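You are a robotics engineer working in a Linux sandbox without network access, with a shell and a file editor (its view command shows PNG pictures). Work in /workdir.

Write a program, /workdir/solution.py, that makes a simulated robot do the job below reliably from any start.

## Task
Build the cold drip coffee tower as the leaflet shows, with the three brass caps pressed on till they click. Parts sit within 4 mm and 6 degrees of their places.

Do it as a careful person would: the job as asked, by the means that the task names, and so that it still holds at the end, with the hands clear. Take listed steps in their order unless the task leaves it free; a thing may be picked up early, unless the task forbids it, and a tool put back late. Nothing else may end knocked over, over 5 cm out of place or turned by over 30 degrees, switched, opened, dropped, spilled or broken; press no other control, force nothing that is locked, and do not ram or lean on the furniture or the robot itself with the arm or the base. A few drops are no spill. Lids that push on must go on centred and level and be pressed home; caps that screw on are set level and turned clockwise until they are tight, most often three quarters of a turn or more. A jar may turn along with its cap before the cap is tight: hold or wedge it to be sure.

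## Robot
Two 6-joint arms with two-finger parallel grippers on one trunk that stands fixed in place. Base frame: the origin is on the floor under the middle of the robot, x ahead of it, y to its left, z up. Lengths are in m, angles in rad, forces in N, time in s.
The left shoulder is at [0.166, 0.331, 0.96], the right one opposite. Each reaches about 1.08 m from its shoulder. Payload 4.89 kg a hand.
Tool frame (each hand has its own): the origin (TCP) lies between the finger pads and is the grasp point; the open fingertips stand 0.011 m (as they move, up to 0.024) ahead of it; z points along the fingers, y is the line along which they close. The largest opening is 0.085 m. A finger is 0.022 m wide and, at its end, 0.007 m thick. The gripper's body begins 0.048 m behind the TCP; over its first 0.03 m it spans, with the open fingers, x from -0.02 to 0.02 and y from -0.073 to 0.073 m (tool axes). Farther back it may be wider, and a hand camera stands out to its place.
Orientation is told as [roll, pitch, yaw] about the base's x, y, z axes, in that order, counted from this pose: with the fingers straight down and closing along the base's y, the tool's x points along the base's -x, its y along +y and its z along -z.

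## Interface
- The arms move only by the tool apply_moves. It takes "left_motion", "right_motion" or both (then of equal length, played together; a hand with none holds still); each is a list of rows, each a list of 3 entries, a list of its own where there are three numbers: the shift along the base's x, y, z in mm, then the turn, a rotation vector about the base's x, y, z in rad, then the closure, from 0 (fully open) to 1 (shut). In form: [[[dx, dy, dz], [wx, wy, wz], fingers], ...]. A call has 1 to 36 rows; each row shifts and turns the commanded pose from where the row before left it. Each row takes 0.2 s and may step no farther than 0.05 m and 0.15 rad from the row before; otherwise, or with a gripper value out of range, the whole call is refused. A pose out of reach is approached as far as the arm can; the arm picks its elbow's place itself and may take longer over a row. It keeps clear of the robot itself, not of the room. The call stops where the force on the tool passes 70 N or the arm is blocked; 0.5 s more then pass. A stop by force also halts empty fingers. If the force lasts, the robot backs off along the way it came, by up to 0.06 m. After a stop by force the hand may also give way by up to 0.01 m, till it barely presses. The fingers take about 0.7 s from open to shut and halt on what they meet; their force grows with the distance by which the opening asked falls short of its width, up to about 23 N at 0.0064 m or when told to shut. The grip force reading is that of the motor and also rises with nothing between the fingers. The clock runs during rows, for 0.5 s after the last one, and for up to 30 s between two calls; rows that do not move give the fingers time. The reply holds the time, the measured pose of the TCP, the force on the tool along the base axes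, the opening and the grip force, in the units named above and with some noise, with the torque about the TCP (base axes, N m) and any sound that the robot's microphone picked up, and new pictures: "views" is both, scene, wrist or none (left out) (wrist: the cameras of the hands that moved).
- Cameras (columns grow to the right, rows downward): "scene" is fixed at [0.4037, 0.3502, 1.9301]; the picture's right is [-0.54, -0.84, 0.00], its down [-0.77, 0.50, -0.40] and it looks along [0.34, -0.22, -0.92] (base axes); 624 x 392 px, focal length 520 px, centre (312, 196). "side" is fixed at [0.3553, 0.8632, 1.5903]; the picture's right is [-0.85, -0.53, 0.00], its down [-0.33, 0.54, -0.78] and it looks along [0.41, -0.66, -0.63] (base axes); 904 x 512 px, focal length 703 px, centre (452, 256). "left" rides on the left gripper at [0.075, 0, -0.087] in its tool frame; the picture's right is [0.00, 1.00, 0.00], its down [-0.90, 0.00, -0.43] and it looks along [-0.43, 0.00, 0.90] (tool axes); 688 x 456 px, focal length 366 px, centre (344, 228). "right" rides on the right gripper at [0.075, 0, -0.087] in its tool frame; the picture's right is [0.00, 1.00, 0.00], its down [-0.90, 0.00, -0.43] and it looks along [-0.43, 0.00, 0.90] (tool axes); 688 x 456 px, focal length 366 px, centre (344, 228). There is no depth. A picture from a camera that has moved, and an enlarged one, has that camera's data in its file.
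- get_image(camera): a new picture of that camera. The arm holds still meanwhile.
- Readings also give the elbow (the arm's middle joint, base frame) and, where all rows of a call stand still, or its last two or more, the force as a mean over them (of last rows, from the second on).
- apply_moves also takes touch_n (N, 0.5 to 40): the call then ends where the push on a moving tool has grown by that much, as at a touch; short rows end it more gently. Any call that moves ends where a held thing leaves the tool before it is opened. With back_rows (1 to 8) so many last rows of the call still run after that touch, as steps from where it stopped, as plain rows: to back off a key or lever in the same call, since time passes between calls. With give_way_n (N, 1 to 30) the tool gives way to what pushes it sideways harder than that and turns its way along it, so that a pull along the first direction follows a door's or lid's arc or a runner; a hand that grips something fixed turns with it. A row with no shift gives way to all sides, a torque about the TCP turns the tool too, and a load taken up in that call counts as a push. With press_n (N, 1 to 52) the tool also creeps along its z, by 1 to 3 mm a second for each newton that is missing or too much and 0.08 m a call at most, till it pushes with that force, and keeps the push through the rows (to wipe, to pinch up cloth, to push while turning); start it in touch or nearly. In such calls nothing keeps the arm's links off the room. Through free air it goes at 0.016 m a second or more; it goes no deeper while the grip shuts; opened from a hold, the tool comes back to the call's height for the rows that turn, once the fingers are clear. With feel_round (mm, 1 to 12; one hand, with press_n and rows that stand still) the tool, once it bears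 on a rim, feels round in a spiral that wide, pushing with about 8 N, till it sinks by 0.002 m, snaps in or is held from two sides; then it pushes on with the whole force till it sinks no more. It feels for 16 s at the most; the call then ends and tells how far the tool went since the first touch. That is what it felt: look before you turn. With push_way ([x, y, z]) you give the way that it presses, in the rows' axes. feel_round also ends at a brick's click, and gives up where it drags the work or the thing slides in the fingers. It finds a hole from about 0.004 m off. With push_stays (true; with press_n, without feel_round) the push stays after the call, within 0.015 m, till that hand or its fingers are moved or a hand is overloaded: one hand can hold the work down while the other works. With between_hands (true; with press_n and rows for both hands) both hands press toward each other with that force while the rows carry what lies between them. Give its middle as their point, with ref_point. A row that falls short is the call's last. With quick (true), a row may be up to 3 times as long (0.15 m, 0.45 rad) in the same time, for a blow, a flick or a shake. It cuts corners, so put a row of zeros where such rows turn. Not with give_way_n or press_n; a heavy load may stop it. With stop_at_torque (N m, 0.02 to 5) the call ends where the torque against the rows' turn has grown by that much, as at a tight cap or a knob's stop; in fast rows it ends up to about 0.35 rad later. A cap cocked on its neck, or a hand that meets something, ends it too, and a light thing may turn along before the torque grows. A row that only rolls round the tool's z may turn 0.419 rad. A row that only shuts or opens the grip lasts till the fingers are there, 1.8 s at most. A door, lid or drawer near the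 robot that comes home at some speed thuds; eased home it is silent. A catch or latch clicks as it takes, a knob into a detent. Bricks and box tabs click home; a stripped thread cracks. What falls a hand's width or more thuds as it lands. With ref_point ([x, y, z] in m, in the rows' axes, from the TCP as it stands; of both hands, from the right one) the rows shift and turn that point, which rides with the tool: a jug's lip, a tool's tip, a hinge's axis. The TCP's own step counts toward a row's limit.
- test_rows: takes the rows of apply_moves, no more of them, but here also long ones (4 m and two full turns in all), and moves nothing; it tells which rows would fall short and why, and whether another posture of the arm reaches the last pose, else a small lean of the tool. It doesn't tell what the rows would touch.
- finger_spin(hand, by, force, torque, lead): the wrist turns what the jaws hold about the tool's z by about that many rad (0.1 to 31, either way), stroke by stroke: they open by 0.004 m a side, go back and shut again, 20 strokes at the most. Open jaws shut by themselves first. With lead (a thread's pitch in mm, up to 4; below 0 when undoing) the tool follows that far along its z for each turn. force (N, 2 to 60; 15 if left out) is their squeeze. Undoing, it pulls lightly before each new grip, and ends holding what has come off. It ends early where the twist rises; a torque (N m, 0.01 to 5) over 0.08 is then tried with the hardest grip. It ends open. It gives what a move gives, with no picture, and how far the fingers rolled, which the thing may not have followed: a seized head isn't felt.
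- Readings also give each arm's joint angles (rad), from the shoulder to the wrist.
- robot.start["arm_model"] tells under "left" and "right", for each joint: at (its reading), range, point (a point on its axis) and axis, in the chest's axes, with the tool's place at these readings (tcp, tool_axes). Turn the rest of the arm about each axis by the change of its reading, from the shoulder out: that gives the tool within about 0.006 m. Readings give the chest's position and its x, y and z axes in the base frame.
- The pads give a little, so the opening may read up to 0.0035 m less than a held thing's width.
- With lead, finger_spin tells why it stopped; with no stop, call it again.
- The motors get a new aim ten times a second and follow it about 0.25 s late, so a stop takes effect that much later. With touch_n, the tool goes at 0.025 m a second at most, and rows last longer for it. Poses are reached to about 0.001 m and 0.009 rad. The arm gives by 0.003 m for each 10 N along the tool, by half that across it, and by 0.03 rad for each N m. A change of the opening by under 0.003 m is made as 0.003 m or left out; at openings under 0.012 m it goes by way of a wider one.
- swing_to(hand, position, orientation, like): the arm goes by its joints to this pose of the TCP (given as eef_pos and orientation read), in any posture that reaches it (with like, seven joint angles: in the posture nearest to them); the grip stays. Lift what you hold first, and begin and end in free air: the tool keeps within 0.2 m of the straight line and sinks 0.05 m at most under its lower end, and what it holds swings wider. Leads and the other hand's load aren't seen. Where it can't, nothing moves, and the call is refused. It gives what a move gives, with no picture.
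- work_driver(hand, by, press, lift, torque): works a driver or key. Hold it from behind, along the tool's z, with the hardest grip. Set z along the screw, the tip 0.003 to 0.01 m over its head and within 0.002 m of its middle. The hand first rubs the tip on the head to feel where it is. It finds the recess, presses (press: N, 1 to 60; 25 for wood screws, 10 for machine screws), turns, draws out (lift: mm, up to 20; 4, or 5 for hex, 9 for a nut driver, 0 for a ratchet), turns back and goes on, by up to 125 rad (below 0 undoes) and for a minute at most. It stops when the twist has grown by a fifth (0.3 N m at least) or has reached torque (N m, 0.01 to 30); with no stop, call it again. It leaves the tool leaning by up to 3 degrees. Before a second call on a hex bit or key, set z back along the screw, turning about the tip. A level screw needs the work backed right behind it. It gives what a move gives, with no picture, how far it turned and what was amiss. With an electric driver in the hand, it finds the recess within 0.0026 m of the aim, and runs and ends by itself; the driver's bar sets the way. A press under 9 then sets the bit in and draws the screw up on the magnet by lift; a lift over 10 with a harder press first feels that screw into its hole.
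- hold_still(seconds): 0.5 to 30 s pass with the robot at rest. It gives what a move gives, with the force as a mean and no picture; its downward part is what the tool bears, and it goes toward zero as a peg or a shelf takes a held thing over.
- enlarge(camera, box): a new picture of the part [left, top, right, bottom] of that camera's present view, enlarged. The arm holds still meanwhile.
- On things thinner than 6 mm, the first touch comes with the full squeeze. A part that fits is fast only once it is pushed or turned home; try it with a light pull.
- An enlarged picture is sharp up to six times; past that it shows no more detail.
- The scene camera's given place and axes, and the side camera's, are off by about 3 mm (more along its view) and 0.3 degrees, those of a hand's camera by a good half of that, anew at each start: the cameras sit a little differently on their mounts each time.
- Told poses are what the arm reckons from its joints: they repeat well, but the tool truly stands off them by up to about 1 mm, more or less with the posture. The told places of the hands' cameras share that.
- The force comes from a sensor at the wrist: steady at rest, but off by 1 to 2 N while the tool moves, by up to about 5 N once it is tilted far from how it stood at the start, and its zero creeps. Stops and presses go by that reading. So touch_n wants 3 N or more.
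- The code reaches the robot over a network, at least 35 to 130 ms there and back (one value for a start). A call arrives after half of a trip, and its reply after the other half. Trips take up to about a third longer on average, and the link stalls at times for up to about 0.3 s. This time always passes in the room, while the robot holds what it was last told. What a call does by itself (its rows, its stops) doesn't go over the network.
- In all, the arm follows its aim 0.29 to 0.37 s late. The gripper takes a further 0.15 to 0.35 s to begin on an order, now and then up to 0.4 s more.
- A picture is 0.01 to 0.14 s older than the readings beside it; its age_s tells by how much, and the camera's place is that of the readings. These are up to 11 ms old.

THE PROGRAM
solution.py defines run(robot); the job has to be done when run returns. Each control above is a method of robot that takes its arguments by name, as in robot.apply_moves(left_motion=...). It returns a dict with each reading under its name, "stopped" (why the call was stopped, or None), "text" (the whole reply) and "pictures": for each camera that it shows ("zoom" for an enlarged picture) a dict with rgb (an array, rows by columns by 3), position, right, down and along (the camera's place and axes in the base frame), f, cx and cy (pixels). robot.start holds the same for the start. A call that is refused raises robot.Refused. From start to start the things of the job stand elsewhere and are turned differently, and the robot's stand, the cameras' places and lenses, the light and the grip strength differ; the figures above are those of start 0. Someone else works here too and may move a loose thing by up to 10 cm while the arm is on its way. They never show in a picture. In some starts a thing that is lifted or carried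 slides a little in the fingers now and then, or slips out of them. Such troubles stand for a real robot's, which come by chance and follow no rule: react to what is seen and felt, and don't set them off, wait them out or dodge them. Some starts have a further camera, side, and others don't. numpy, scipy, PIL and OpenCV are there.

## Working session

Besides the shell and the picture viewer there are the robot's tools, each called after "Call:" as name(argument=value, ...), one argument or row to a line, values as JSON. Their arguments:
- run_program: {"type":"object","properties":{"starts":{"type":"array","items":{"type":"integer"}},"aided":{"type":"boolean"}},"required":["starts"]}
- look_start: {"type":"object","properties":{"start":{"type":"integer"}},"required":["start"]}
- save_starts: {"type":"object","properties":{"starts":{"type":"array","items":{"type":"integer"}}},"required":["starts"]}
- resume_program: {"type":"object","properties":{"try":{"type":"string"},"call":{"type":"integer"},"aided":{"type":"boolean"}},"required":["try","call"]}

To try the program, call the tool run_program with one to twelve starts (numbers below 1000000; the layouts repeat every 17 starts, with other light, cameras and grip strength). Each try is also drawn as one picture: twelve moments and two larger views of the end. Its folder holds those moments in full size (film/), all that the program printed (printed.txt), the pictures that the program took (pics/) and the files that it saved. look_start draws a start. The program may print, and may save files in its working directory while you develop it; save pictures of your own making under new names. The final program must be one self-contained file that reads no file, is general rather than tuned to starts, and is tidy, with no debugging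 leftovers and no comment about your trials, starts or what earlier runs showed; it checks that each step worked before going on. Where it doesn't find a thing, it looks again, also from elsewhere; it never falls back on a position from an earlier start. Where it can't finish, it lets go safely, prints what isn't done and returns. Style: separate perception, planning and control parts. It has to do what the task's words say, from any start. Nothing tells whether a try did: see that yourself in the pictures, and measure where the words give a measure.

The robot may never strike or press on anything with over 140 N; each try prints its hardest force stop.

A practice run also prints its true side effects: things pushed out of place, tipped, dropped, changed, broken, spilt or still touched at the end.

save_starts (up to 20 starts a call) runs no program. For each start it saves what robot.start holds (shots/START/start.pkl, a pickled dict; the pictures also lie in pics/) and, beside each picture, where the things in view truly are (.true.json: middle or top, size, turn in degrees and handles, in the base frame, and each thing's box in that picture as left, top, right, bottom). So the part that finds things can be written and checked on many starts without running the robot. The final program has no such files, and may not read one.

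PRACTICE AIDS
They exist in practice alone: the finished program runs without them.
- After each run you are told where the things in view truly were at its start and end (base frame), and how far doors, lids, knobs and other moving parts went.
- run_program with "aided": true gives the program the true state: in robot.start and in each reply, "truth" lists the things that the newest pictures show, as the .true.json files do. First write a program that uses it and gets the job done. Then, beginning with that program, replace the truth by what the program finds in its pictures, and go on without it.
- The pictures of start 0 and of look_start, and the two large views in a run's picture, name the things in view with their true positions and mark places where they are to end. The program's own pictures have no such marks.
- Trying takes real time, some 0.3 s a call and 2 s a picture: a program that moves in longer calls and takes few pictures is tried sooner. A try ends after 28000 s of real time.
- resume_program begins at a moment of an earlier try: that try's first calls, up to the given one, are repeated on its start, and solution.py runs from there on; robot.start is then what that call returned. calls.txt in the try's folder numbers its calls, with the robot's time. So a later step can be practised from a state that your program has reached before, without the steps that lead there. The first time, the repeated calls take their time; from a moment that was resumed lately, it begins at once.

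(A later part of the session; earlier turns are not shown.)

```bash
cd /workdir; cat src/c_robot_model.py src/d_perception.py
```

```text
# ============================================================================
# The robot's shape and kinematics
# ============================================================================

FULL_OPENING = 0.0852
FINGERS_DOWN = np.diag([-1.0, 1.0, -1.0])
CAMERA_PITCH = 25.49 * DEG
# The hand camera in the tool frame; its axes are the picture's right, its down and the view.
CAMERA_MOUNT = frame((0.075, 0, -0.087), np.array([
    [0, -np.cos(CAMERA_PITCH), -np.sin(CAMERA_PITCH)], [1, 0, 0],
    [0, -np.sin(CAMERA_PITCH), np.cos(CAMERA_PITCH)]]))


def fingertip(opening):
    """How far the fingertips stand ahead of the TCP."""
    return np.sqrt(0.05715 ** 2 - (opening / 2 - 0.0055) ** 2) - 0.0325


@cache
def hand_balls(opening):
    """Balls (x, y, z, radius) that fill the hand, in the tool frame; the pads' come first."""
    half, tip = opening / 2 / MM, fingertip(opening) / MM
    pads = [(x, half + 3.7, tip - back, 3.7) for x in (-7.3, -2.4, 2.4, 7.3) for back in (3.7, 9, 15, 22, 29, 35)]
    pads += [(x, half + y, tip - 0.5, 0.5) for x in (-10.5, 10.5) for y in (0.5, 6.5)]
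    links = [(x, half + 9, tip - back, 5) for x in (-3.5, 3.5) for back in (10, 18, 26, 34)]
    elbow = np.array([np.interp(half, (0, 12, 28, 43), (56, 59, 63, 64)),
                      np.interp(half, (0, 12, 28, 43), (-64, -69, -78, -87))])
    knuckle, heel = np.array([half + 25, tip - 49]), np.array([half + 8, tip - 44])
    for x in (-8, 8):
        links += [(x, *(knuckle + share * (elbow - knuckle)), 7.5) for share in np.linspace(0, 1, 5)]
        links += [(x, *(heel + knuckle) / 2, 7.5)]
        links += [(1.5 * x, *(heel + share * ([13, -78] - heel)), 7.5) for share in np.linspace(0, 0.75, 4)]
    body = [(x, y, -59, 11) for x in (-9, 9) for y in (-13, 0, 13)]
    body += [(0, y, -80, 21) for y in (-24, 0, 24)] + [(0, y, -82, 13) for y in (-48, 48)]
    body += [(x, y, -112, 15) for x, y, _ in circle(25, 0, 8)]
    body += [(0, 0, z, 42) for z in (-140, -170, -200, -230, -255, -274)]
    body += [(x, y, z, 10) for x in (-36, -46) for y in (-7, 7) for z in (-90, -102, -114)]
    body += [(79, 0, -100, 23), (58, 0, -112, 11), (45, 0, -119, 11)]
    mirrored = [[(x, side * y, z, r) for side in (1, -1) for x, y, z, r in balls] for balls in (pads, links)]
    return np.array(mirrored[0] + mirrored[1] + body) * MM


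PAD_BALLS = 56


def placed_balls(poses, balls):
    """The balls at each of the poses: an array of poses by balls by (x, y, z, radius)."""
    centres = balls[..., :3] @ poses[:, :3, :3].transpose(0, 2, 1) + poses[:, None, :3, 3]
    return np.concatenate([centres, np.broadcast_to(balls[..., 3:], centres.shape[:2] + (1,))], -1)


@dataclass(frozen=True)
class Arm:
    """One arm in one posture of its wrist.  The left arm is the mirror image of the right one."""
    hand: str
    flipped: bool = False

    SHOULDER = np.array([0.06, -0.42, 0.96])
    UPPER_ARM, FOREARM, ASIDE, WRIST, HAND = 0.425, 0.392, 0.134, 0.1, 0.242
    LIMITS = np.array([(-2.9, 2.9), (-1.6, 1.9), (0.2, 2.75), (-1.1, 4.7), (-2.85, 2.85), (-2.98, 2.98)]).T

    @property
    def mirror(self):
        return np.diag([1, 1 if self.hand == "right" else -1, 1, 1.0])

    @property
    def threshold(self):
        """Joint angles in free air, from which the wrist is swung into its other posture."""
        return np.array([-0.75, 0.0, 1.6, 0.2, -0.55 if self.flipped else 0.55, 0.0])

    @staticmethod
    def plane(swing):
        """The level directions along and across the arm."""
        along = np.stack([np.cos(swing), np.sin(swing), 0 * swing], -1)
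        return along, np.cross(Z, along)

    def joints(self, poses):
        """The six joint angles for each tool pose; NaN where it is out of reach."""
        poses, sign = self.mirror @ poses @ self.mirror, -1 if self.flipped else 1
        side, pointing = poses[:, :3, 0], poses[:, :3, 2]
        wrist = poses[:, :3, 3] - self.HAND * pointing - self.SHOULDER
        with np.errstate(invalid="ignore"):
            swing = np.arctan2(wrist[:, 1], wrist[:, 0]) - np.arcsin(self.ASIDE / norm(wrist[:, :2]))
            along, across = self.plane(swing)
            slope = np.arctan2(np.sum(pointing * along, 1), pointing[:, 2]) % (2 * np.pi) - sign * np.pi / 2
            link = np.sin(slope)[:, None] * along + np.cos(slope)[:, None] * Z
            out, up = np.sum((wrist - self.WRIST * link) * along, 1), (wrist - self.WRIST * link)[:, 2]
            bend = (out ** 2 + up ** 2 - self.UPPER_ARM ** 2 - self.FOREARM ** 2) / (2 * self.UPPER_ARM * self.FOREARM)
            elbow = np.arccos(bend)
            lift = np.arctan2(out, up) - np.arctan2(self.FOREARM * np.sin(elbow), self.UPPER_ARM + self.FOREARM * bend)
            roll = np.arctan2(np.sum(side * np.cross(link, pointing), 1), -np.sum(side * link, 1))
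            joints = np.c_[swing, lift, elbow, lift + elbow + np.pi / 2 - slope,
                           sign * np.arccos(np.sum(pointing * across, 1)), roll]
        allowed = np.all((joints > self.LIMITS[0]) & (joints < self.LIMITS[1]), 1) & (np.abs(joints[:, 4]) > 0.3)
        return np.where(allowed[:, None], joints, np.nan)

    def chain(self, joints):
        """The directions of the upper arm, the forearm, the wrist's link and across the arm."""
        along, across = self.plane(joints[:, 0])
        lift, elbow, pitch = joints[:, 1:4].T
        slopes = lift, lift + elbow, lift + elbow + np.pi / 2 - pitch
        return *(np.sin(slope)[:, None] * along + np.cos(slope)[:, None] * Z for slope in slopes), across

    def poses(self, joints):
        upper, fore, link, across = self.chain(joints)
        yaw, roll = joints[:, 4:5], joints[:, 5:6]
        pointing = np.cos(yaw) * across + np.sin(yaw) * np.cross(across, link)
        side = np.sin(roll) * np.cross(link, pointing) - np.cos(roll) * link
        poses = np.tile(np.eye(4), (len(joints), 1, 1))
        poses[:, :3] = np.stack([side, np.cross(pointing, side), pointing,
                                 self.SHOULDER + self.UPPER_ARM * upper + self.FOREARM * fore + self.ASIDE * across
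                                 + self.WRIST * link + self.HAND * pointing], -1)
        return self.mirror @ poses @ self.mirror

    def balls(self, joints):
        """Balls that fill the arm's links, for each set of joint angles; the wrist's come last."""
        shares = [(s, 0, 0, 0.138, 0.062) for s in np.linspace(0.2, 1, 6)] + [(1, 0, 0, 0.06, 0.062)]
        shares += [(1, s, 0, 0.007, 0.06 if s < 0.1 else 0.044) for s in np.linspace(0, 1, 10)]
        shares += [(1, 1, 0, aside, 0.044) for aside in (-0.015, 0.05, 0.09)]
        shares += [(1, 1, s, self.ASIDE, 0.044) for s in (-0.15, 0.25, 0.65, 1)]
        shares = np.array(shares) * [self.UPPER_ARM, self.FOREARM, self.WRIST, 1, 1]
        centres = self.SHOULDER + np.einsum("bk,knj->nbj", shares[:, :4], self.chain(joints))
        radii = np.broadcast_to(shares[:, 4:], centres.shape[:2] + (1,))
        return np.concatenate([centres @ self.mirror[:3, :3], radii], -1)


# ============================================================================
# Perception
# ============================================================================

# The limits of each colour in (brightness, red over green, green over blue), against the table's grey.
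COLOURS = {
    "grey": [(-0.7, 0.25), (-0.06, 0.06), (-0.06, 0.06)],
    "white": [(0.17, 2), (-0.03, 0.09), (-0.05, 0.09)],
    "black": [(-4, -0.55), (-0.12, 0.08), (-0.15, 0.08)],
    "steel": [(-1.6, -0.1), (-0.1, 0.07), (-0.15, 0.07)],
    "glass": [(-0.8, 0.6), (-0.25, -0.045), (-0.1, 0.1)],
    "walnut": [(-1.7, 0.1), (0.16, 0.5), (0.0, 0.29)],
    "beech": [(-0.9, 0.5), (0.1, 0.25), (0.2, 0.44)],
    "brass": [(-1.6, 1), (0.02, 0.45), (0.4, 2)],
}
COLOUR_BLUR = (0.1, 0.03, 0.05)


def in_sight(eye, points, things):
    """Which points have nothing opaque between them and the eye."""
    marks, rays = np.r_[1:8, 8:60:2.5, 60:300:5] * MM, eye - points
    probes = points[:, None] + unit(rays)[:, None] * np.minimum(marks, norm(rays)[:, None])[..., None]
    inside = distance_to(things, probes.reshape(-1, 3), 1 * MM, opaque=True) < -0.3 * MM
    return ~inside.reshape(-1, len(marks)).any(1)


class View:
    """A picture and the camera that took it."""

    def __init__(self, picture, camera, blockers=np.zeros((0, 4)), grey=None):
        self.picture, self.rgb = picture, np.asarray(picture["rgb"])
        self.focal, self.centre = picture["f"], np.array([picture["cx"], picture["cy"]])
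        self.size = np.array(self.rgb.shape[1::-1])
        self.camera, self.eye, self.blockers, self.grey = camera, camera[:3, 3], blockers, grey
        self.gradients, self.shares = {}, {}

    def taken_from(self, camera, blockers):
        """The same picture, with the camera and the robot thought to be elsewhere."""
        return View(self.picture, camera, blockers, self.grey)

    def tints(self):
        red, green, blue = cv2.split(np.log(cv2.GaussianBlur(self.rgb.astype(np.float32), (0, 0), 0.7) + 8))
        return np.dstack([(red + green + blue) / 3, red - green, green - blue])

    def share(self, colour):
        """For each pixel, how well it fits the colour, from 0 to 1."""
        if colour not in self.shares:
            tints, (low, high) = self.tints() - np.float32(self.grey), np.float32(COLOURS[colour]).T
            depth = np.minimum(tints - low, high - tints) / np.float32(COLOUR_BLUR)
            self.shares[colour] = np.clip(0.5 + depth.min(2), 0, 1).astype(np.float16)
        return self.shares[colour]

    def at(self, image, points):
        columns, rows = self.project(points)[0].astype(int).T
        return image[rows, columns].astype(float)

    def uncovered(self, things, floor):
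        """A mask of the pixels that show neither the robot nor a part of the things that rises over the floor's height."""
        mask = np.ones(self.rgb.shape[:2], np.uint8)
        for pixel, depth, radius in zip(*self.project(self.blockers[:, :3]), self.blockers[:, 3]):
            if depth > radius + 15 * MM:
                cv2.circle(mask, tuple(map(int, pixel)), int(self.focal * (1.15 * radius + 1.5 * MM) / depth), 0, -1)
        for thing in things:
            for solid in thing.shape.solids:
                corners = carry(thing.pose, solid.hull)
                pixels, depth = self.project(corners)
                if depth.min() > 20 * MM and corners[:, 2].max() > floor + 2 * MM:
                    hull = cv2.convexHull(pixels.astype(np.int32))
                    cv2.fillConvexPoly(mask, hull, 0)
                    cv2.polylines(mask, [hull], True, 0, 4)
        return mask

    def project(self, points):
        """Pixels (from the picture's corner) and depths of points."""
        local = (points - self.eye) @ self.camera[:3, :3]
        depth = np.maximum(local[..., 2], 1e-3)
        return self.centre + self.focal * local[..., :2] / depth[..., None], depth

    def pixel_size(self, point):
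        return self.project(point)[1] / self.focal

    def frames(self, pixels, border=3):
        return np.all((pixels > border) & (pixels < self.size - border), -1)

    def pixel_motion(self, points, motions):
        """How the pixels of points move with their motions (points by motions by 3)."""
        pixels, depth = self.project(points)
        local = motions @ self.camera[:3, :3]
        sideways = local[..., :2] - ((pixels - self.centre) / self.focal)[:, None] * local[..., 2:]
        return sideways * (self.focal / depth)[:, None, None]

    def behind_robot(self, points):
        rays, centres = points - self.eye, self.blockers[:, :3] - self.eye
        along = unit(rays) @ centres.T
        hit = np.sum(centres ** 2, 1) - along ** 2 < (self.blockers[:, 3] + 1.5 * MM) ** 2
        return np.any(hit & (along > 0) & (along < norm(rays)[:, None]), 1)

    def sees(self, points, things):
        """Which points lie in the picture with nothing opaque before them."""
        seen = self.frames(self.project(points)[0]) & ~self.behind_robot(points)
        seen[seen] = in_sight(self.eye, points[seen], things)
        return seen

    def contrast(self, pixels, normals, detail):
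        """Squared contrast across and along edges through the pixels, at a scale of `detail` pixels."""
        shrink = 2 ** max(int(np.log2(max(detail, 1))), 0)
        if shrink not in self.gradients:
            image = cv2.resize(self.rgb.astype(np.float32), None, fx=1 / shrink, fy=1 / shrink,
                               interpolation=cv2.INTER_AREA)
            image = np.log(cv2.GaussianBlur(image, (0, 0), 0.8) + 30)
            grey = image.mean(2, keepdims=True)
            image = np.concatenate([grey, 1.2 * cv2.GaussianBlur(image - grey, (0, 0), 0.6)], 2)
            dx, dy = (cv2.Scharr(image, -1, *order, scale=1 / 32) for order in ((1, 0), (0, 1)))
            self.gradients[shrink] = np.dstack([(dx * dx).sum(2), (dx * dy).sum(2), (dy * dy).sum(2)])
        where = (pixels / shrink - 0.5).astype(np.float32)
        xx, xy, yy = np.moveaxis(cv2.remap(self.gradients[shrink], where, None, cv2.INTER_LINEAR), -1, 0)
        nx, ny = normals[:, :1], normals[:, 1:]
        across = xx * nx * nx + 2 * xy * nx * ny + yy * ny * ny
        return across, xx + yy - across


FAINT_EDGE = 0.022


@dataclass
class Freedom:
    """How a pose may be wrong: twists of one standard deviation about a pivot."""
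    twists: np.ndarray
    pivot: np.ndarray

    @classmethod
    def about(cls, pose, shifts, turns=(0, 0, 0)):
        """Shifts (mm) along and turns (degrees) about the axes of a pose."""
        axes, none = pose[:3, :3].T, np.zeros((3, 3))
        twists = np.block([[axes * np.c_[shifts] * MM, none], [none, axes * np.c_[turns] * DEG]])
        return cls(twists[norm(twists) > 0], pose[:3, 3].copy())

    @classmethod
    def level(cls, pivot, across, up, swing=0.0, lean=0.0):
        """Shifts across and up (mm), a swing about the upright and a lean (degrees)."""
        sizes = np.r_[across * MM, across * MM, up * MM, lean * DEG, lean * DEG, swing * DEG]
        twists = np.diag(sizes)[[0, 1, 5, 2, 3, 4]]
        return cls(twists[norm(twists) > 0], np.array(pivot))

    def motions(self, points):
        return self.twists[:, :3] + np.cross(self.twists[:, 3:], (points - self.pivot)[:, None])

    def apply(self, pose, amounts):
        return twisted(pose, amounts @ self.twists, self.pivot)


@dataclass
class Fit:
    """A motion that brings some things onto their picture, and the share of their edges that bear it out."""
    motion: np.ndarray
    support: float = 0.0
    seen: float = 0.0


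class EdgeFitter:
    """Finds the common motion that lays some things' edges on the edges in some views.

    Without being moved, the things may seem wider by about `swell`, and higher by about `rise`.
    """

    def __init__(self, parts, views, others=(), swell=0.3 * MM, rise=0.4 * MM):
        self.parts, self.views, self.others, self.swell, self.rise = parts, views, list(others), swell, rise

    def edges(self, motion):
        """For each view, the edge points that it sees after the motion, with their directions and weights."""
        moved, result = [part.moved(motion) for part in self.parts], []
        for view in self.views:
            outlines = []
            for part, there in zip(self.parts, moved):
                points, tangents, outward, weights = part.shape.outline(carry(inverse(there.pose), view.eye))
                directions = np.stack([tangents, outward], 1) @ there.pose[:3, :3].T
                outlines.append((carry(part.pose, points), directions, weights))
            points, directions, weights = (np.concatenate(column) for column in zip(*outlines))
            seen = view.sees(carry(motion, points), self.others + moved)
            if seen.sum() >= 8:
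                result.append((view, points[seen], directions[seen], weights[seen]))
        return result

    @staticmethod
    def in_picture(view, points, directions):
        along = unit(view.pixel_motion(points, directions[:, :1])[:, 0])
        return *view.project(points), along[:, ::-1] * [1, -1]

    def search(self, start, freedom, amounts, detail):
        """The row of amounts at which the edges lie best."""
        scores, total = np.zeros(len(amounts)), 1e-9
        for view, points, directions, weights in self.edges(start):
            points = carry(start, points)
            pixels, depth, normals = self.in_picture(view, points, directions)
            moved = pixels[:, None] + amounts @ view.pixel_motion(points, freedom.motions(points))
            across, along = view.contrast(moved, normals, detail * view.focal / np.median(depth))
            scores += weights @ (np.maximum(across - 3 * along, 0) / (across + along + (2 * FAINT_EDGE) ** 2))
            total += weights.sum()
        return amounts[np.argmax(scores / total - 0.004 * np.sum(amounts ** 2, 1))]

    def measure(self, view, points, directions, reach):
        """The offsets (m) from model edges to the picture's nearest edges, and how clear those are."""
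        pixels, depth, normals = self.in_picture(view, points, directions)
        scale = view.focal / np.median(depth)
        detail = max(reach * scale / 4, 1.0)
        spread = max(reach * scale, 2.0)
        offsets = np.linspace(-1.5, 1.5, 19) * spread
        across, along = view.contrast(pixels[:, None] + normals[:, None] * offsets[:, None], normals, detail)
        strength = np.sqrt(np.maximum(across, 0))
        clear = np.maximum(across - 2 * along, 0) / (across + along + FAINT_EDGE ** 2)
        peak = (strength[:, 1:-1] >= strength[:, :-2]) & (strength[:, 1:-1] > strength[:, 2:])
        merit = peak * (clear * strength ** 0.25)[:, 1:-1] * np.exp(-(offsets[1:-1] / spread) ** 2)
        rows, best = np.arange(len(points)), merit.argmax(1) + 1
        before, top, after = (strength[rows, best + k] for k in (-1, 0, 1))
        fine = np.clip(0.5 * (after - before) / np.maximum(2 * top - before - after, 1e-9), -1, 1)
        offset = (offsets[best] + fine * (offsets[1] - offsets[0])) * depth / view.focal
        return normals * (depth / view.focal)[:, None], offset, clear[rows, best] * peak.any(1), spread / scale

    def refine(self, start, freedom, amounts, reaches):
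        fit, amounts = Fit(freedom.apply(start, amounts)), np.r_[amounts, 0, 0]
        for reach in reaches:
            edges = self.edges(fit.motion)
            for _ in range(3):
                matrix, pull, found, total = np.eye(len(amounts)), -amounts, 0.0, 0.0
                for view, points, directions, weights in edges:
                    points = carry(fit.motion, points)
                    seeming = np.stack([self.swell * directions[:, 1], self.rise * Z + 0 * points], 1)
                    normals, offset, clear, spread = self.measure(view, points + amounts[-2:] @ seeming, directions, reach)
                    motions = np.concatenate([freedom.motions(points), seeming], 1)
                    slopes = np.einsum("nkj,nj->nk", view.pixel_motion(points, motions), normals)
                    near = 1 / (1 + (2.5 * offset / spread) ** 2)
                    noise = np.hypot(0.15 * MM, spread / 4) ** 2 * max(len(points) / 12, 1)
                    weighted = slopes.T * (weights * clear * near / noise)
                    matrix, pull = matrix + weighted @ slopes, pull + weighted @ offset
                    found += weights @ (np.minimum(clear / 0.4, 1) * (np.abs(offset) < 0.6 * spread))
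                    total += weights.sum()
                amounts = amounts + np.linalg.solve(matrix, pull)
                fit = Fit(freedom.apply(start, amounts[:-2]), found / max(total, 1), total)
        return fit

    def fit(self, freedom, searched=2, step=1.0 * MM, start=np.eye(4)):
        """Searches along the first few twists in steps of this size, then refines all of them."""
        lever = np.r_[1, 1, 1, [0.7 * max(part.shape.radius for part in self.parts)] * 3]
        ranges = [steps(2.5, min(step / size, 2.5)) if k < searched else [0.0]
                  for k, size in enumerate(norm(freedom.twists * lever))]
        amounts = self.search(start, freedom, grid(*ranges), step)
        return self.refine(start, freedom, amounts, [1.5 * step, 0.9 * MM, 0.5 * MM])


class PadEdges:
    """The straight edges of the open finger pads, as the hand's camera sees them."""

    LINES = [((11.5, 43.7, -25), (11.5, 43.7, 5)), ((11.5, 48.8, -25), (11.5, 48.8, 5)),
             ((-10.5, 42.6, -20), (-10.5, 42.6, 5)), ((-5.5, 42.6, 11), (6.5, 42.6, 11)),
             ((11.5, 44, 7.2), (11.5, 48.4, 7.2)), ((11.5, 44, -26.4), (11.5, 48.4, -26.4))]
    at, colour, trust = np.zeros(3), "glass", 1.0
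    hull = corners = np.array([[-11, -50, -27], [11, 50, 11]]) * MM

    def edges(self, eye):
        for (start, end), side in itertools.product(self.LINES, (1, -1)):
            start, end = (np.array(point) * [1, side, 1] * MM for point in (start, end))
            for share in (0, 1 / 3, 2 / 3):
                yield line_edge(start + share * (end - start), start + (share + 1 / 3) * (end - start))


SHAPES["pads"] = Shape(PadEdges())


def calibrate_mount(views):
    """Where a hand's camera truly sits in the tool frame, from its views of the open fingers."""
    views = [View(view.picture, CAMERA_MOUNT) for view in views]
    freedom = Freedom.about(CAMERA_MOUNT, (2, 2, 2.5), (0.15, 0.15, 0.15))
    fit = EdgeFitter([Thing("pads", np.eye(4))], views, swell=0, rise=0).fit(freedom, searched=3, step=0.6 * MM)
    return inverse(fit.motion) @ CAMERA_MOUNT if fit.support > 0.4 else CAMERA_MOUNT
```

```bash
cd /workdir; cat src/e_finding.py
```

```text
def table_grey(views, height):
    """The tint of the bare table in the views of one camera."""
    places, samples = grid(np.arange(0.62, 1.1, 0.015), np.arange(-0.45, 0.55, 0.015), [height]), []
    for view in views:
        samples.append(view.at(view.tints(), places[view.sees(places, [])]))
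    samples = np.vstack(samples)
    warmth = samples[:, 1] + samples[:, 2]
    grey = np.median(samples[warmth < np.median(warmth)], 0)
    for _ in range(3):
        grey = np.median(samples[norm((samples - grey) / [0.4, 0.06, 0.06]) < 1], 0)
    return grey


@cache
def colour_samples(kind, lean=0):
    """For each colour of a thing at rest on a level at the origin, points that have this colour."""
    samples = {}
    for solid in SHAPES[kind].solids:
        if solid.colour:
            samples.setdefault(solid.colour, []).append(solid.samples(rest_pose(kind, lean)))
    return {colour: np.vstack(points) for colour, points in samples.items()}


def body_points(thing):
    """For each colour of a thing, points in the room that have this colour."""
    pose = thing.pose @ inverse(rest_pose(thing.kind))
    return {colour: carry(pose, points) for colour, points in colour_samples(thing.kind).items()}


def all_points(things):
    return np.vstack([points for thing in things for points in body_points(thing).values()])


def colour_match(thing, views, others):
    """How well the views show a thing's colours where it is thought to be, and how much they see of it."""
    matches, seen = [], []
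    for colour, points in body_points(thing).items():
        shares = np.concatenate([view.at(view.share(colour), points[view.sees(points, others)]) for view in views])
        matches.append((shares.sum() + 0.5) / (len(shares) + 1))
        seen.append(len(shares) / len(points))
    return np.prod(matches) ** (1 / len(matches)), min(seen)


class Evidence:
    """What some views show over the table, level by level, apart from the things already known."""

    CORNER, CELL, CELLS, RIM = np.array([0.59, -0.69]), 3 * MM, (190, 460), 100

    def __init__(self, views, known, floor=TABLE_HEIGHT):
        self.views, self.masks, self.levels = views, [view.uncovered(known, floor) for view in views], {}

    def level(self, colour, height):
        """Maps of how many views show the colour at this height, and of how many see there at all."""
        key = colour, round(height / MM)
        if key not in self.levels:
            size, total = np.add(self.CELLS, 2 * self.RIM), 0
            corner = np.r_[self.CORNER - self.RIM * self.CELL, height]
            for view, mask in zip(self.views, self.masks):
                lens = np.array([[view.focal, 0, view.centre[0] - 0.5], [0, view.focal, view.centre[1] - 0.5], Z])
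                warp = lens @ view.camera[:3, :3].T @ np.c_[Y * self.CELL, X * self.CELL, corner - view.eye]
                image = np.dstack([view.share(colour) * mask, mask]).astype(np.float32)
                ahead = np.add.outer(warp[2, 1] * np.arange(size[0]), warp[2, 0] * np.arange(size[1])) > -warp[2, 2]
                total = total + ahead[..., None] * cv2.warpPerspective(
                    image, warp, tuple(size[::-1]), flags=cv2.INTER_LINEAR | cv2.WARP_INVERSE_MAP)
            self.levels[key] = total
        return self.levels[key]

    def share(self, colour, points, stride=1, prior=0.0):
        """The colour's share among the points, with their origin at each cell in turn."""
        total = 0
        for x, y, z in points:
            row, column = self.RIM + round(x / self.CELL), self.RIM + round(y / self.CELL)
            total = total + self.level(colour, z)[row:row + self.CELLS[0]:stride, column:column + self.CELLS[1]:stride]
        doubt = 0.3 * len(points)
        return (total[..., 0] + prior * doubt) / (total[..., 1] + doubt)

    def distinct(self, kind, pose, floor, stride):
        """How clearly a thing so posed would stand out: a board from its plane, others from the floor."""
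        solid = SHAPES[kind].solids[0]
        if isinstance(solid, Block):
            return 1 - self.share(solid.colour, carry(pose, solid.border(9 * MM)), stride, prior=0.5)
        hull, ways = carry(pose, SHAPES[kind].hull), circle(1, 0, 16)
        around = hull[np.argmax(ways @ hull.T, 1)] + 12 * MM * ways
        around[:, 2] = hull[:, 2].min()
        return self.share(floor, around, stride, prior=0.5)

    def candidates(self, kind, lean, height, floor, count, square=False):
        """The likeliest poses of a thing that rests at this lean on a level."""
        samples, radius = colour_samples(kind, lean), SHAPES[kind].radius
        stride = 2 if radius > 0.07 and (lean % 180 or kind in YAW_PERIODS) else 1
        period = 0 if square else YAW_PERIODS.get(kind, 2 * np.pi if lean % 180 else 0)
        yaws = np.linspace(0, period, int(period * radius / (4 * MM * stride)) + 1, endpoint=False)
        best, best_yaw = 0, 0
        for yaw in yaws:
            pose = upright(Z * height, yaw)
            inside = np.prod([self.share(colour, carry(pose, points), stride) for colour, points in samples.items()], 0)
            distinct = self.distinct(kind, pose @ rest_pose(kind, lean), floor, stride)
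            scores = inside ** (1 / len(samples)) * (0.15 + 0.85 * distinct)
            best, best_yaw = np.maximum(best, scores), np.where(scores > best, yaw, best_yaw)
        peaks = np.argwhere((best == ndimage.maximum_filter(best, 7)) & (best > max(0.5 * best.max(), 0.12)))
        peaks = sorted(map(tuple, peaks), key=lambda peak: -best[peak])[:count]
        return [upright(np.r_[self.CORNER + np.multiply(peak, stride * self.CELL), height], best_yaw[peak])
                @ rest_pose(kind, lean) for peak in peaks]


def closest_views(thing, views, others, count):
    """The views that show the thing largest and most whole."""
    points = all_points([thing])
    merits = [view.sees(points, others).mean() / view.pixel_size(thing.middle) for view in views]
    return [views[k] for k in np.argsort(merits)[::-1][:count] if merits[k] > 0.6 * max(merits)]


@dataclass
class Sighting:
    """A thing as some views show it: how well its edges, its colours and its silhouette agree with them."""
    thing: Thing
    support: float
    colour: float
    overlap: float
    shown: float
    ambiguous: bool

    @property
    def merit(self):
        """From 1 up, the thing is surely there."""
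        sure = {"cap": 0.35, "globe": 0.2, "glass rack": 0.36, "chamber": 0.38, "leaflet": 0.27}
        return self.support * np.sqrt(self.colour) / sure.get(self.thing.kind, 0.42)

    @property
    def rank(self):
        """Tells the best of several sightings of one kind."""
        return self.merit * self.overlap ** 3


def resting(thing, across):
    """How a thing may be off that rests on a level: so far across (mm), and a little in lean if it has tipped over."""
    tipped = abs(thing.pose[2, 2]) < 0.95 and thing.kind not in YAW_PERIODS
    swing = min(across * MM / thing.shape.radius / DEG, 10) if tipped or thing.kind in YAW_PERIODS else 0
    loose = tipped and thing.kind != "cap"
    return Freedom.level(thing.middle, across, 0.3 * across * loose, swing, 0.5 * across * loose)


class Patch:
    """The part of a view about a round thing, with each pixel's share of the thing's colours."""

    SIZE = 128

    def __init__(self, view, thing, others, reach):
        self.view, self.scale = view, view.pixel_size(thing.middle) * self.SIZE / 2.3 / (thing.shape.radius + reach)
        self.corner = view.project(thing.middle)[0] - self.SIZE / 2 / self.scale
        share = np.max([view.share(solid.colour) for solid in thing.shape.solids], 0)
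        warp = np.c_[np.eye(2) * self.scale, (0.5 - self.corner) * self.scale - 0.5]
        self.share, self.shown = (cv2.warpAffine(image.astype(np.float32), warp, (self.SIZE,) * 2)
                                  for image in (share, view.uncovered(others, thing.bottom)))

    def pixels(self, points):
        return (self.view.project(points)[0] - self.corner) * self.scale

    def silhouette(self, thing):
        mask = np.zeros_like(self.share)
        for solid in thing.shape.solids:
            rings = np.round(8 * self.pixels(carry(thing.pose, solid.hull)) - 4).astype(np.int32).reshape(-1, 16, 2)
            for pair in zip(rings, np.roll(rings, 1, 0)):
                cv2.fillConvexPoly(mask, cv2.convexHull(np.vstack(pair)), 1, shift=3)
        return mask

    def gains(self, thing, shifts):
        """For each shift, how much of its colours the thing's silhouette covers, less how much else."""
        gains = cv2.filter2D((self.share - 0.4) * self.shown, -1, self.silhouette(thing), borderType=cv2.BORDER_CONSTANT)
        return ndimage.map_coordinates(gains, self.pixels(thing.middle + shifts).T[::-1], order=1)

    def areas(self, thing):
        """The area that the silhouette shares with the colours about it, and the area of both, its rim left out."""
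        inside = self.silhouette(thing)
        depth = ndimage.distance_transform_edt(inside) - ndimage.distance_transform_edt(1 - inside)
        core, around = self.shown * (depth > 1.2 + 0.8 * self.scale), self.shown * (depth < 0) * (depth > -7)
        return np.sum(core * self.share), np.sum(core + around * self.share)


def overlap(thing, patches):
    return np.divide(*np.sum([patch.areas(thing) for patch in patches] + [(1, 1)], 0))


def spun(thing, yaw, shift=(0, 0, 0)):
    """The motion that turns a thing about the upright through its middle, and shifts it."""
    return twisted(np.eye(4), np.r_[shift, Z * yaw], thing.middle)


def likely_turns(thing, patches, reach):
    """The motions that best lay a tipped thing on its colours: the best of all, and the best one end for end."""
    yaws, shifts = np.arange(0, 360, 6) * DEG, grid(*[steps(reach, 1 * MM)] * 2, [0])
    gains = np.array([sum(patch.gains(thing.moved(spun(thing, yaw)), shifts) for patch in patches) for yaw in yaws])
    best = gains.max(1)
    other = np.where(np.cos(yaws - yaws[best.argmax()]) < -0.7, best, -np.inf)
    return [spun(thing, yaws[k], shifts[gains[k].argmax()]) for k in (best.argmax(), other.argmax())]


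def fit_tipped(thing, views, others, patches):
    """The fits, with their scores, of a tipped thing either way round."""
    for start in likely_turns(thing, patches, 12 * MM):
        freedom = resting(thing.moved(start), 1 if thing.kind == "cap" else 2)
        fit = EdgeFitter([thing], views, others).fit(freedom, 3, 0.8 * MM, start)
        yield fit, fit.support * fit.seen ** 0.7 * overlap(thing.moved(fit.motion), patches) ** 3


def fit_square(thing, views, others):
    """The fits, with their scores, of the base or a plate in each quarter turn, as its pins or holes tell them."""
    whole, marks = EdgeFitter([thing], views, others), Thing(f"{thing.kind} marks", thing.pose)
    rough = whole.fit(resting(thing, 3.5), 3, 1.5 * MM).motion
    for quarter in range(4):
        start = rough @ spun(thing, quarter * np.pi / 2)
        fit = EdgeFitter([marks], views, others).fit(Freedom.level(carry(rough, thing.middle), 1.2, 0, 2.2), 3, 1.5 * MM, start)
        score = (fit.support * fit.seen + 3 * (quarter == 0)) / (fit.seen + 20)
        yield whole.fit(resting(thing.moved(fit.motion), 0.8), 3, 1.0 * MM, fit.motion), score


def confirm(thing, views, others):
    """Fits a thing near a guessed pose, also in the other turns that look much alike, and rates the result."""
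    close = closest_views(thing, views, others, 3)
    patches = [Patch(view, thing, others, 12 * MM) for view in close if thing.kind not in YAW_PERIODS]
    if patches and abs(thing.pose[2, 2]) < 0.95:
        scored = fit_tipped(thing, close, others, patches)
    elif thing.kind in ("base", "plate"):
        scored = fit_square(thing, close, others)
    else:
        slack, period = 2.5 if thing.kind == "leaflet" else 1, YAW_PERIODS.get(thing.kind, 2 * np.pi)
        fits = [EdgeFitter([thing], close, others).fit(resting(thing, 3.5 * slack), 2 if patches else 3, 1.5 * slack * MM, spun(thing, yaw))
                for yaw in np.arange(0, 2 * np.pi - 0.01, period)]
        scored = [(max(fits, key=lambda each: each.support), 1)]
    (fit, score), *rivals = sorted(scored, key=lambda each: -each[1])
    thing = thing.moved(fit.motion)
    colour, shown = colour_match(thing, close or views, others)
    ambiguous = any(1.4 * each > score for _, each in rivals)
    return Sighting(thing, fit.support * min(fit.seen / 15, 1), colour, overlap(thing, patches), shown, ambiguous)


def collides(thing, others):
    points = all_points([thing])
    twins = any(other.kind == thing.kind and norm(other.middle - thing.middle) < 18 * MM for other in others)
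    return twins or np.mean(distance_to(others, points, 1 * MM) < -1 * MM) > 0.15


class Finder:
    """Looks through the views taken so far for the things that the world lacks."""

    # How the things lie ready that don't stand on the table: the lean, the height and the colour of what is under them.
    USUAL_REST = {"plate": (0, STAND_HEIGHT * MM, "grey"), "long post": (0, 10 * MM, "white"),
                  "short post": (0, 10 * MM, "white"), "cap": (90, 0, "grey"), "leaflet": (-62, 0, "grey")}

    def __init__(self, world, close_views, far_views, checked=()):
        self.world, self.close_views, self.views = world, close_views, close_views + far_views
        self.checked = checked

    def was_checked(self, thing):
        return any(norm(thing.middle - place) < 15 * MM for place in self.checked)

    def boards(self, kind):
        """The heights and colours of the level tops near where a thing was lost."""
        last = np.array([pose[:3, 3] for pose in self.world.lost[kind]])
        tops = {(round(carry(thing.pose, solid.corners[1])[2], 3), solid.colour) for thing in self.world.things
                for solid in thing.shape.solids[:1] if isinstance(solid, Block) and lean_of(thing.pose) < 0.1
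                and norm((last - thing.middle)[:, :2]).min() < thing.shape.radius + 0.05}
        return sorted(tops)

    def guesses(self, kind, count):
        """Batches of poses to try for a kind of thing, the more usual ones first."""
        evidence = Evidence(self.views, self.world.things)
        if kind in self.world.lost:
            on_table = [pose for lean in rest_leans(kind) for pose in evidence.candidates(kind, lean, TABLE_HEIGHT, "grey", 2)]
            stable = [pose for pose in self.world.lost[kind]
                      if np.abs(lean_of(pose) / DEG - np.r_[0, rest_leans(kind)]).min() < 8]
            yield stable + self.world.free_slots(kind) + on_table
            for height, floor in self.boards(kind):
                evidence = Evidence(self.views, self.world.things, height)
                yield [pose for lean in rest_leans(kind) for pose in evidence.candidates(kind, lean, height, floor, 1)]
            return
        if kind in RACK_SLOTS:
            yield self.world.free_slots(kind)
        lean, height, floor = self.USUAL_REST.get(kind, (0, 0, "grey"))
        if kind in FIXTURES:
            yield evidence.candidates(kind, lean, TABLE_HEIGHT, floor, count + 2, square=True)
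        yield evidence.candidates(kind, lean, TABLE_HEIGHT + height, floor, 2 * count + 1)

    def find(self, kind):
        """Adds the sure sightings of a kind to the world, and returns the doubtful ones, best first."""
        doubtful = []
        for batch in self.guesses(kind, self.world.missing()[kind]):
            sightings = [confirm(Thing(kind, pose), self.close_views, self.world.things) for pose in batch]
            for sighting in sorted(sightings, key=lambda each: -each.rank):
                if sighting.merit > 0.62 and not collides(sighting.thing, self.world.things):
                    unclear = sighting.ambiguous or (kind in self.world.lost and sighting.shown < 0.6)
                    if sighting.merit < 1 or (unclear and not self.was_checked(sighting.thing)):
                        doubtful.append(sighting)
                        continue
                    self.world.add(sighting.thing)
                    if kind not in self.world.missing():
                        return []
        return sorted(doubtful, key=lambda each: -each.merit)


def fit_illusion(thing, view, others):
    """How much nearer or farther the view shows a thing whose place is known, as a fit along the line of sight."""
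    ray = unit(thing.middle - view.eye)
    twists = np.r_[[np.r_[ray * 2.5 * MM, 0, 0, 0]], Freedom.level(thing.middle, 0.2, 0).twists]
    fit = EdgeFitter([thing], [view], others).fit(Freedom(twists, thing.middle), 1, 0.8 * MM)
    return Fit(frame(ray * (ray @ fit.motion[:3, 3])), fit.support, fit.seen)


def fit_in_hand(thing, tool, view, others, usual_support):
    """Fits a held thing; tells too whether it has slid or turned between the pads."""
    def freedom(slide, swing):
        return Freedom(Freedom.about(tool, (slide, 0.3, slide), (0.3, swing, 0.3)).twists[[0, 2, 4, 1, 3, 5]], pivot)

    pivot, closing, fitter = carry(tool, Z * 10 * MM), tool[:3, 1], EdgeFitter([thing], [view], others, rise=0)
    kept = fitter.fit(freedom(0.7, 0.7), 3, 0.8 * MM)
    if kept.support > 0.85 * usual_support:
        return kept, False
    down, above = unit(closing * closing[2] - Z), carry(thing.pose, thing.shape.hull)[:, 2].max() - pivot[2]
    starts = [twisted(np.eye(4), np.r_[down * drop, closing * swing * DEG], pivot)
              for drop in np.arange(0, max(above, 0) + 10 * MM, 12 * MM) for swing in (0, -15, 15)]
    rough = max((fitter.fit(freedom(3.2, 3.5), 3, 1.5 * MM, start) for start in starts), key=partial(weight_of, kept))
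    slid = fitter.fit(freedom(1.5, 1.5), 3, 0.8 * MM, rough.motion)
    return (slid, True) if weight_of(kept, slid) > kept.support + 0.1 else (kept, False)


def weight_of(rival, fit):
    """A fit's support, lessened where it rests on far fewer edges than its rival's."""
    return fit.support * min(fit.seen / (0.6 * rival.seen + 5), 1)


def fit_bearers(step, built, view, things):
    """Fits the tower about a step's place as a whole, then each part that is to bear the next one.

    Gives the whole's fit and the bearers as this view shows them.
    """
    seat = step.target(built)[:3, 3]
    near = [part for part in built.values() if part.position[2] + part.shape.high[2] > seat[2] - 40 * MM]
    others = [thing for thing in things if thing not in near]
    whole = EdgeFitter(near, [view], others).fit(Freedom.level(seat, 1.6, 0, 0.2))
    motion = whole.motion if whole.support > 0.3 else np.eye(4)
    shown = {part: part.moved(motion) for part in near}
    bearers = {}
    for name in step.bearers:
        part = shown[built[name]]
        around = others + [each for each in shown.values() if each is not part]
        own = EdgeFitter([part], [view], around).fit(Freedom.level(seat, 0.5, 0))
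        bearers[name] = part.moved(own.motion) if own.support > 0.35 else part
    return whole, bearers
```

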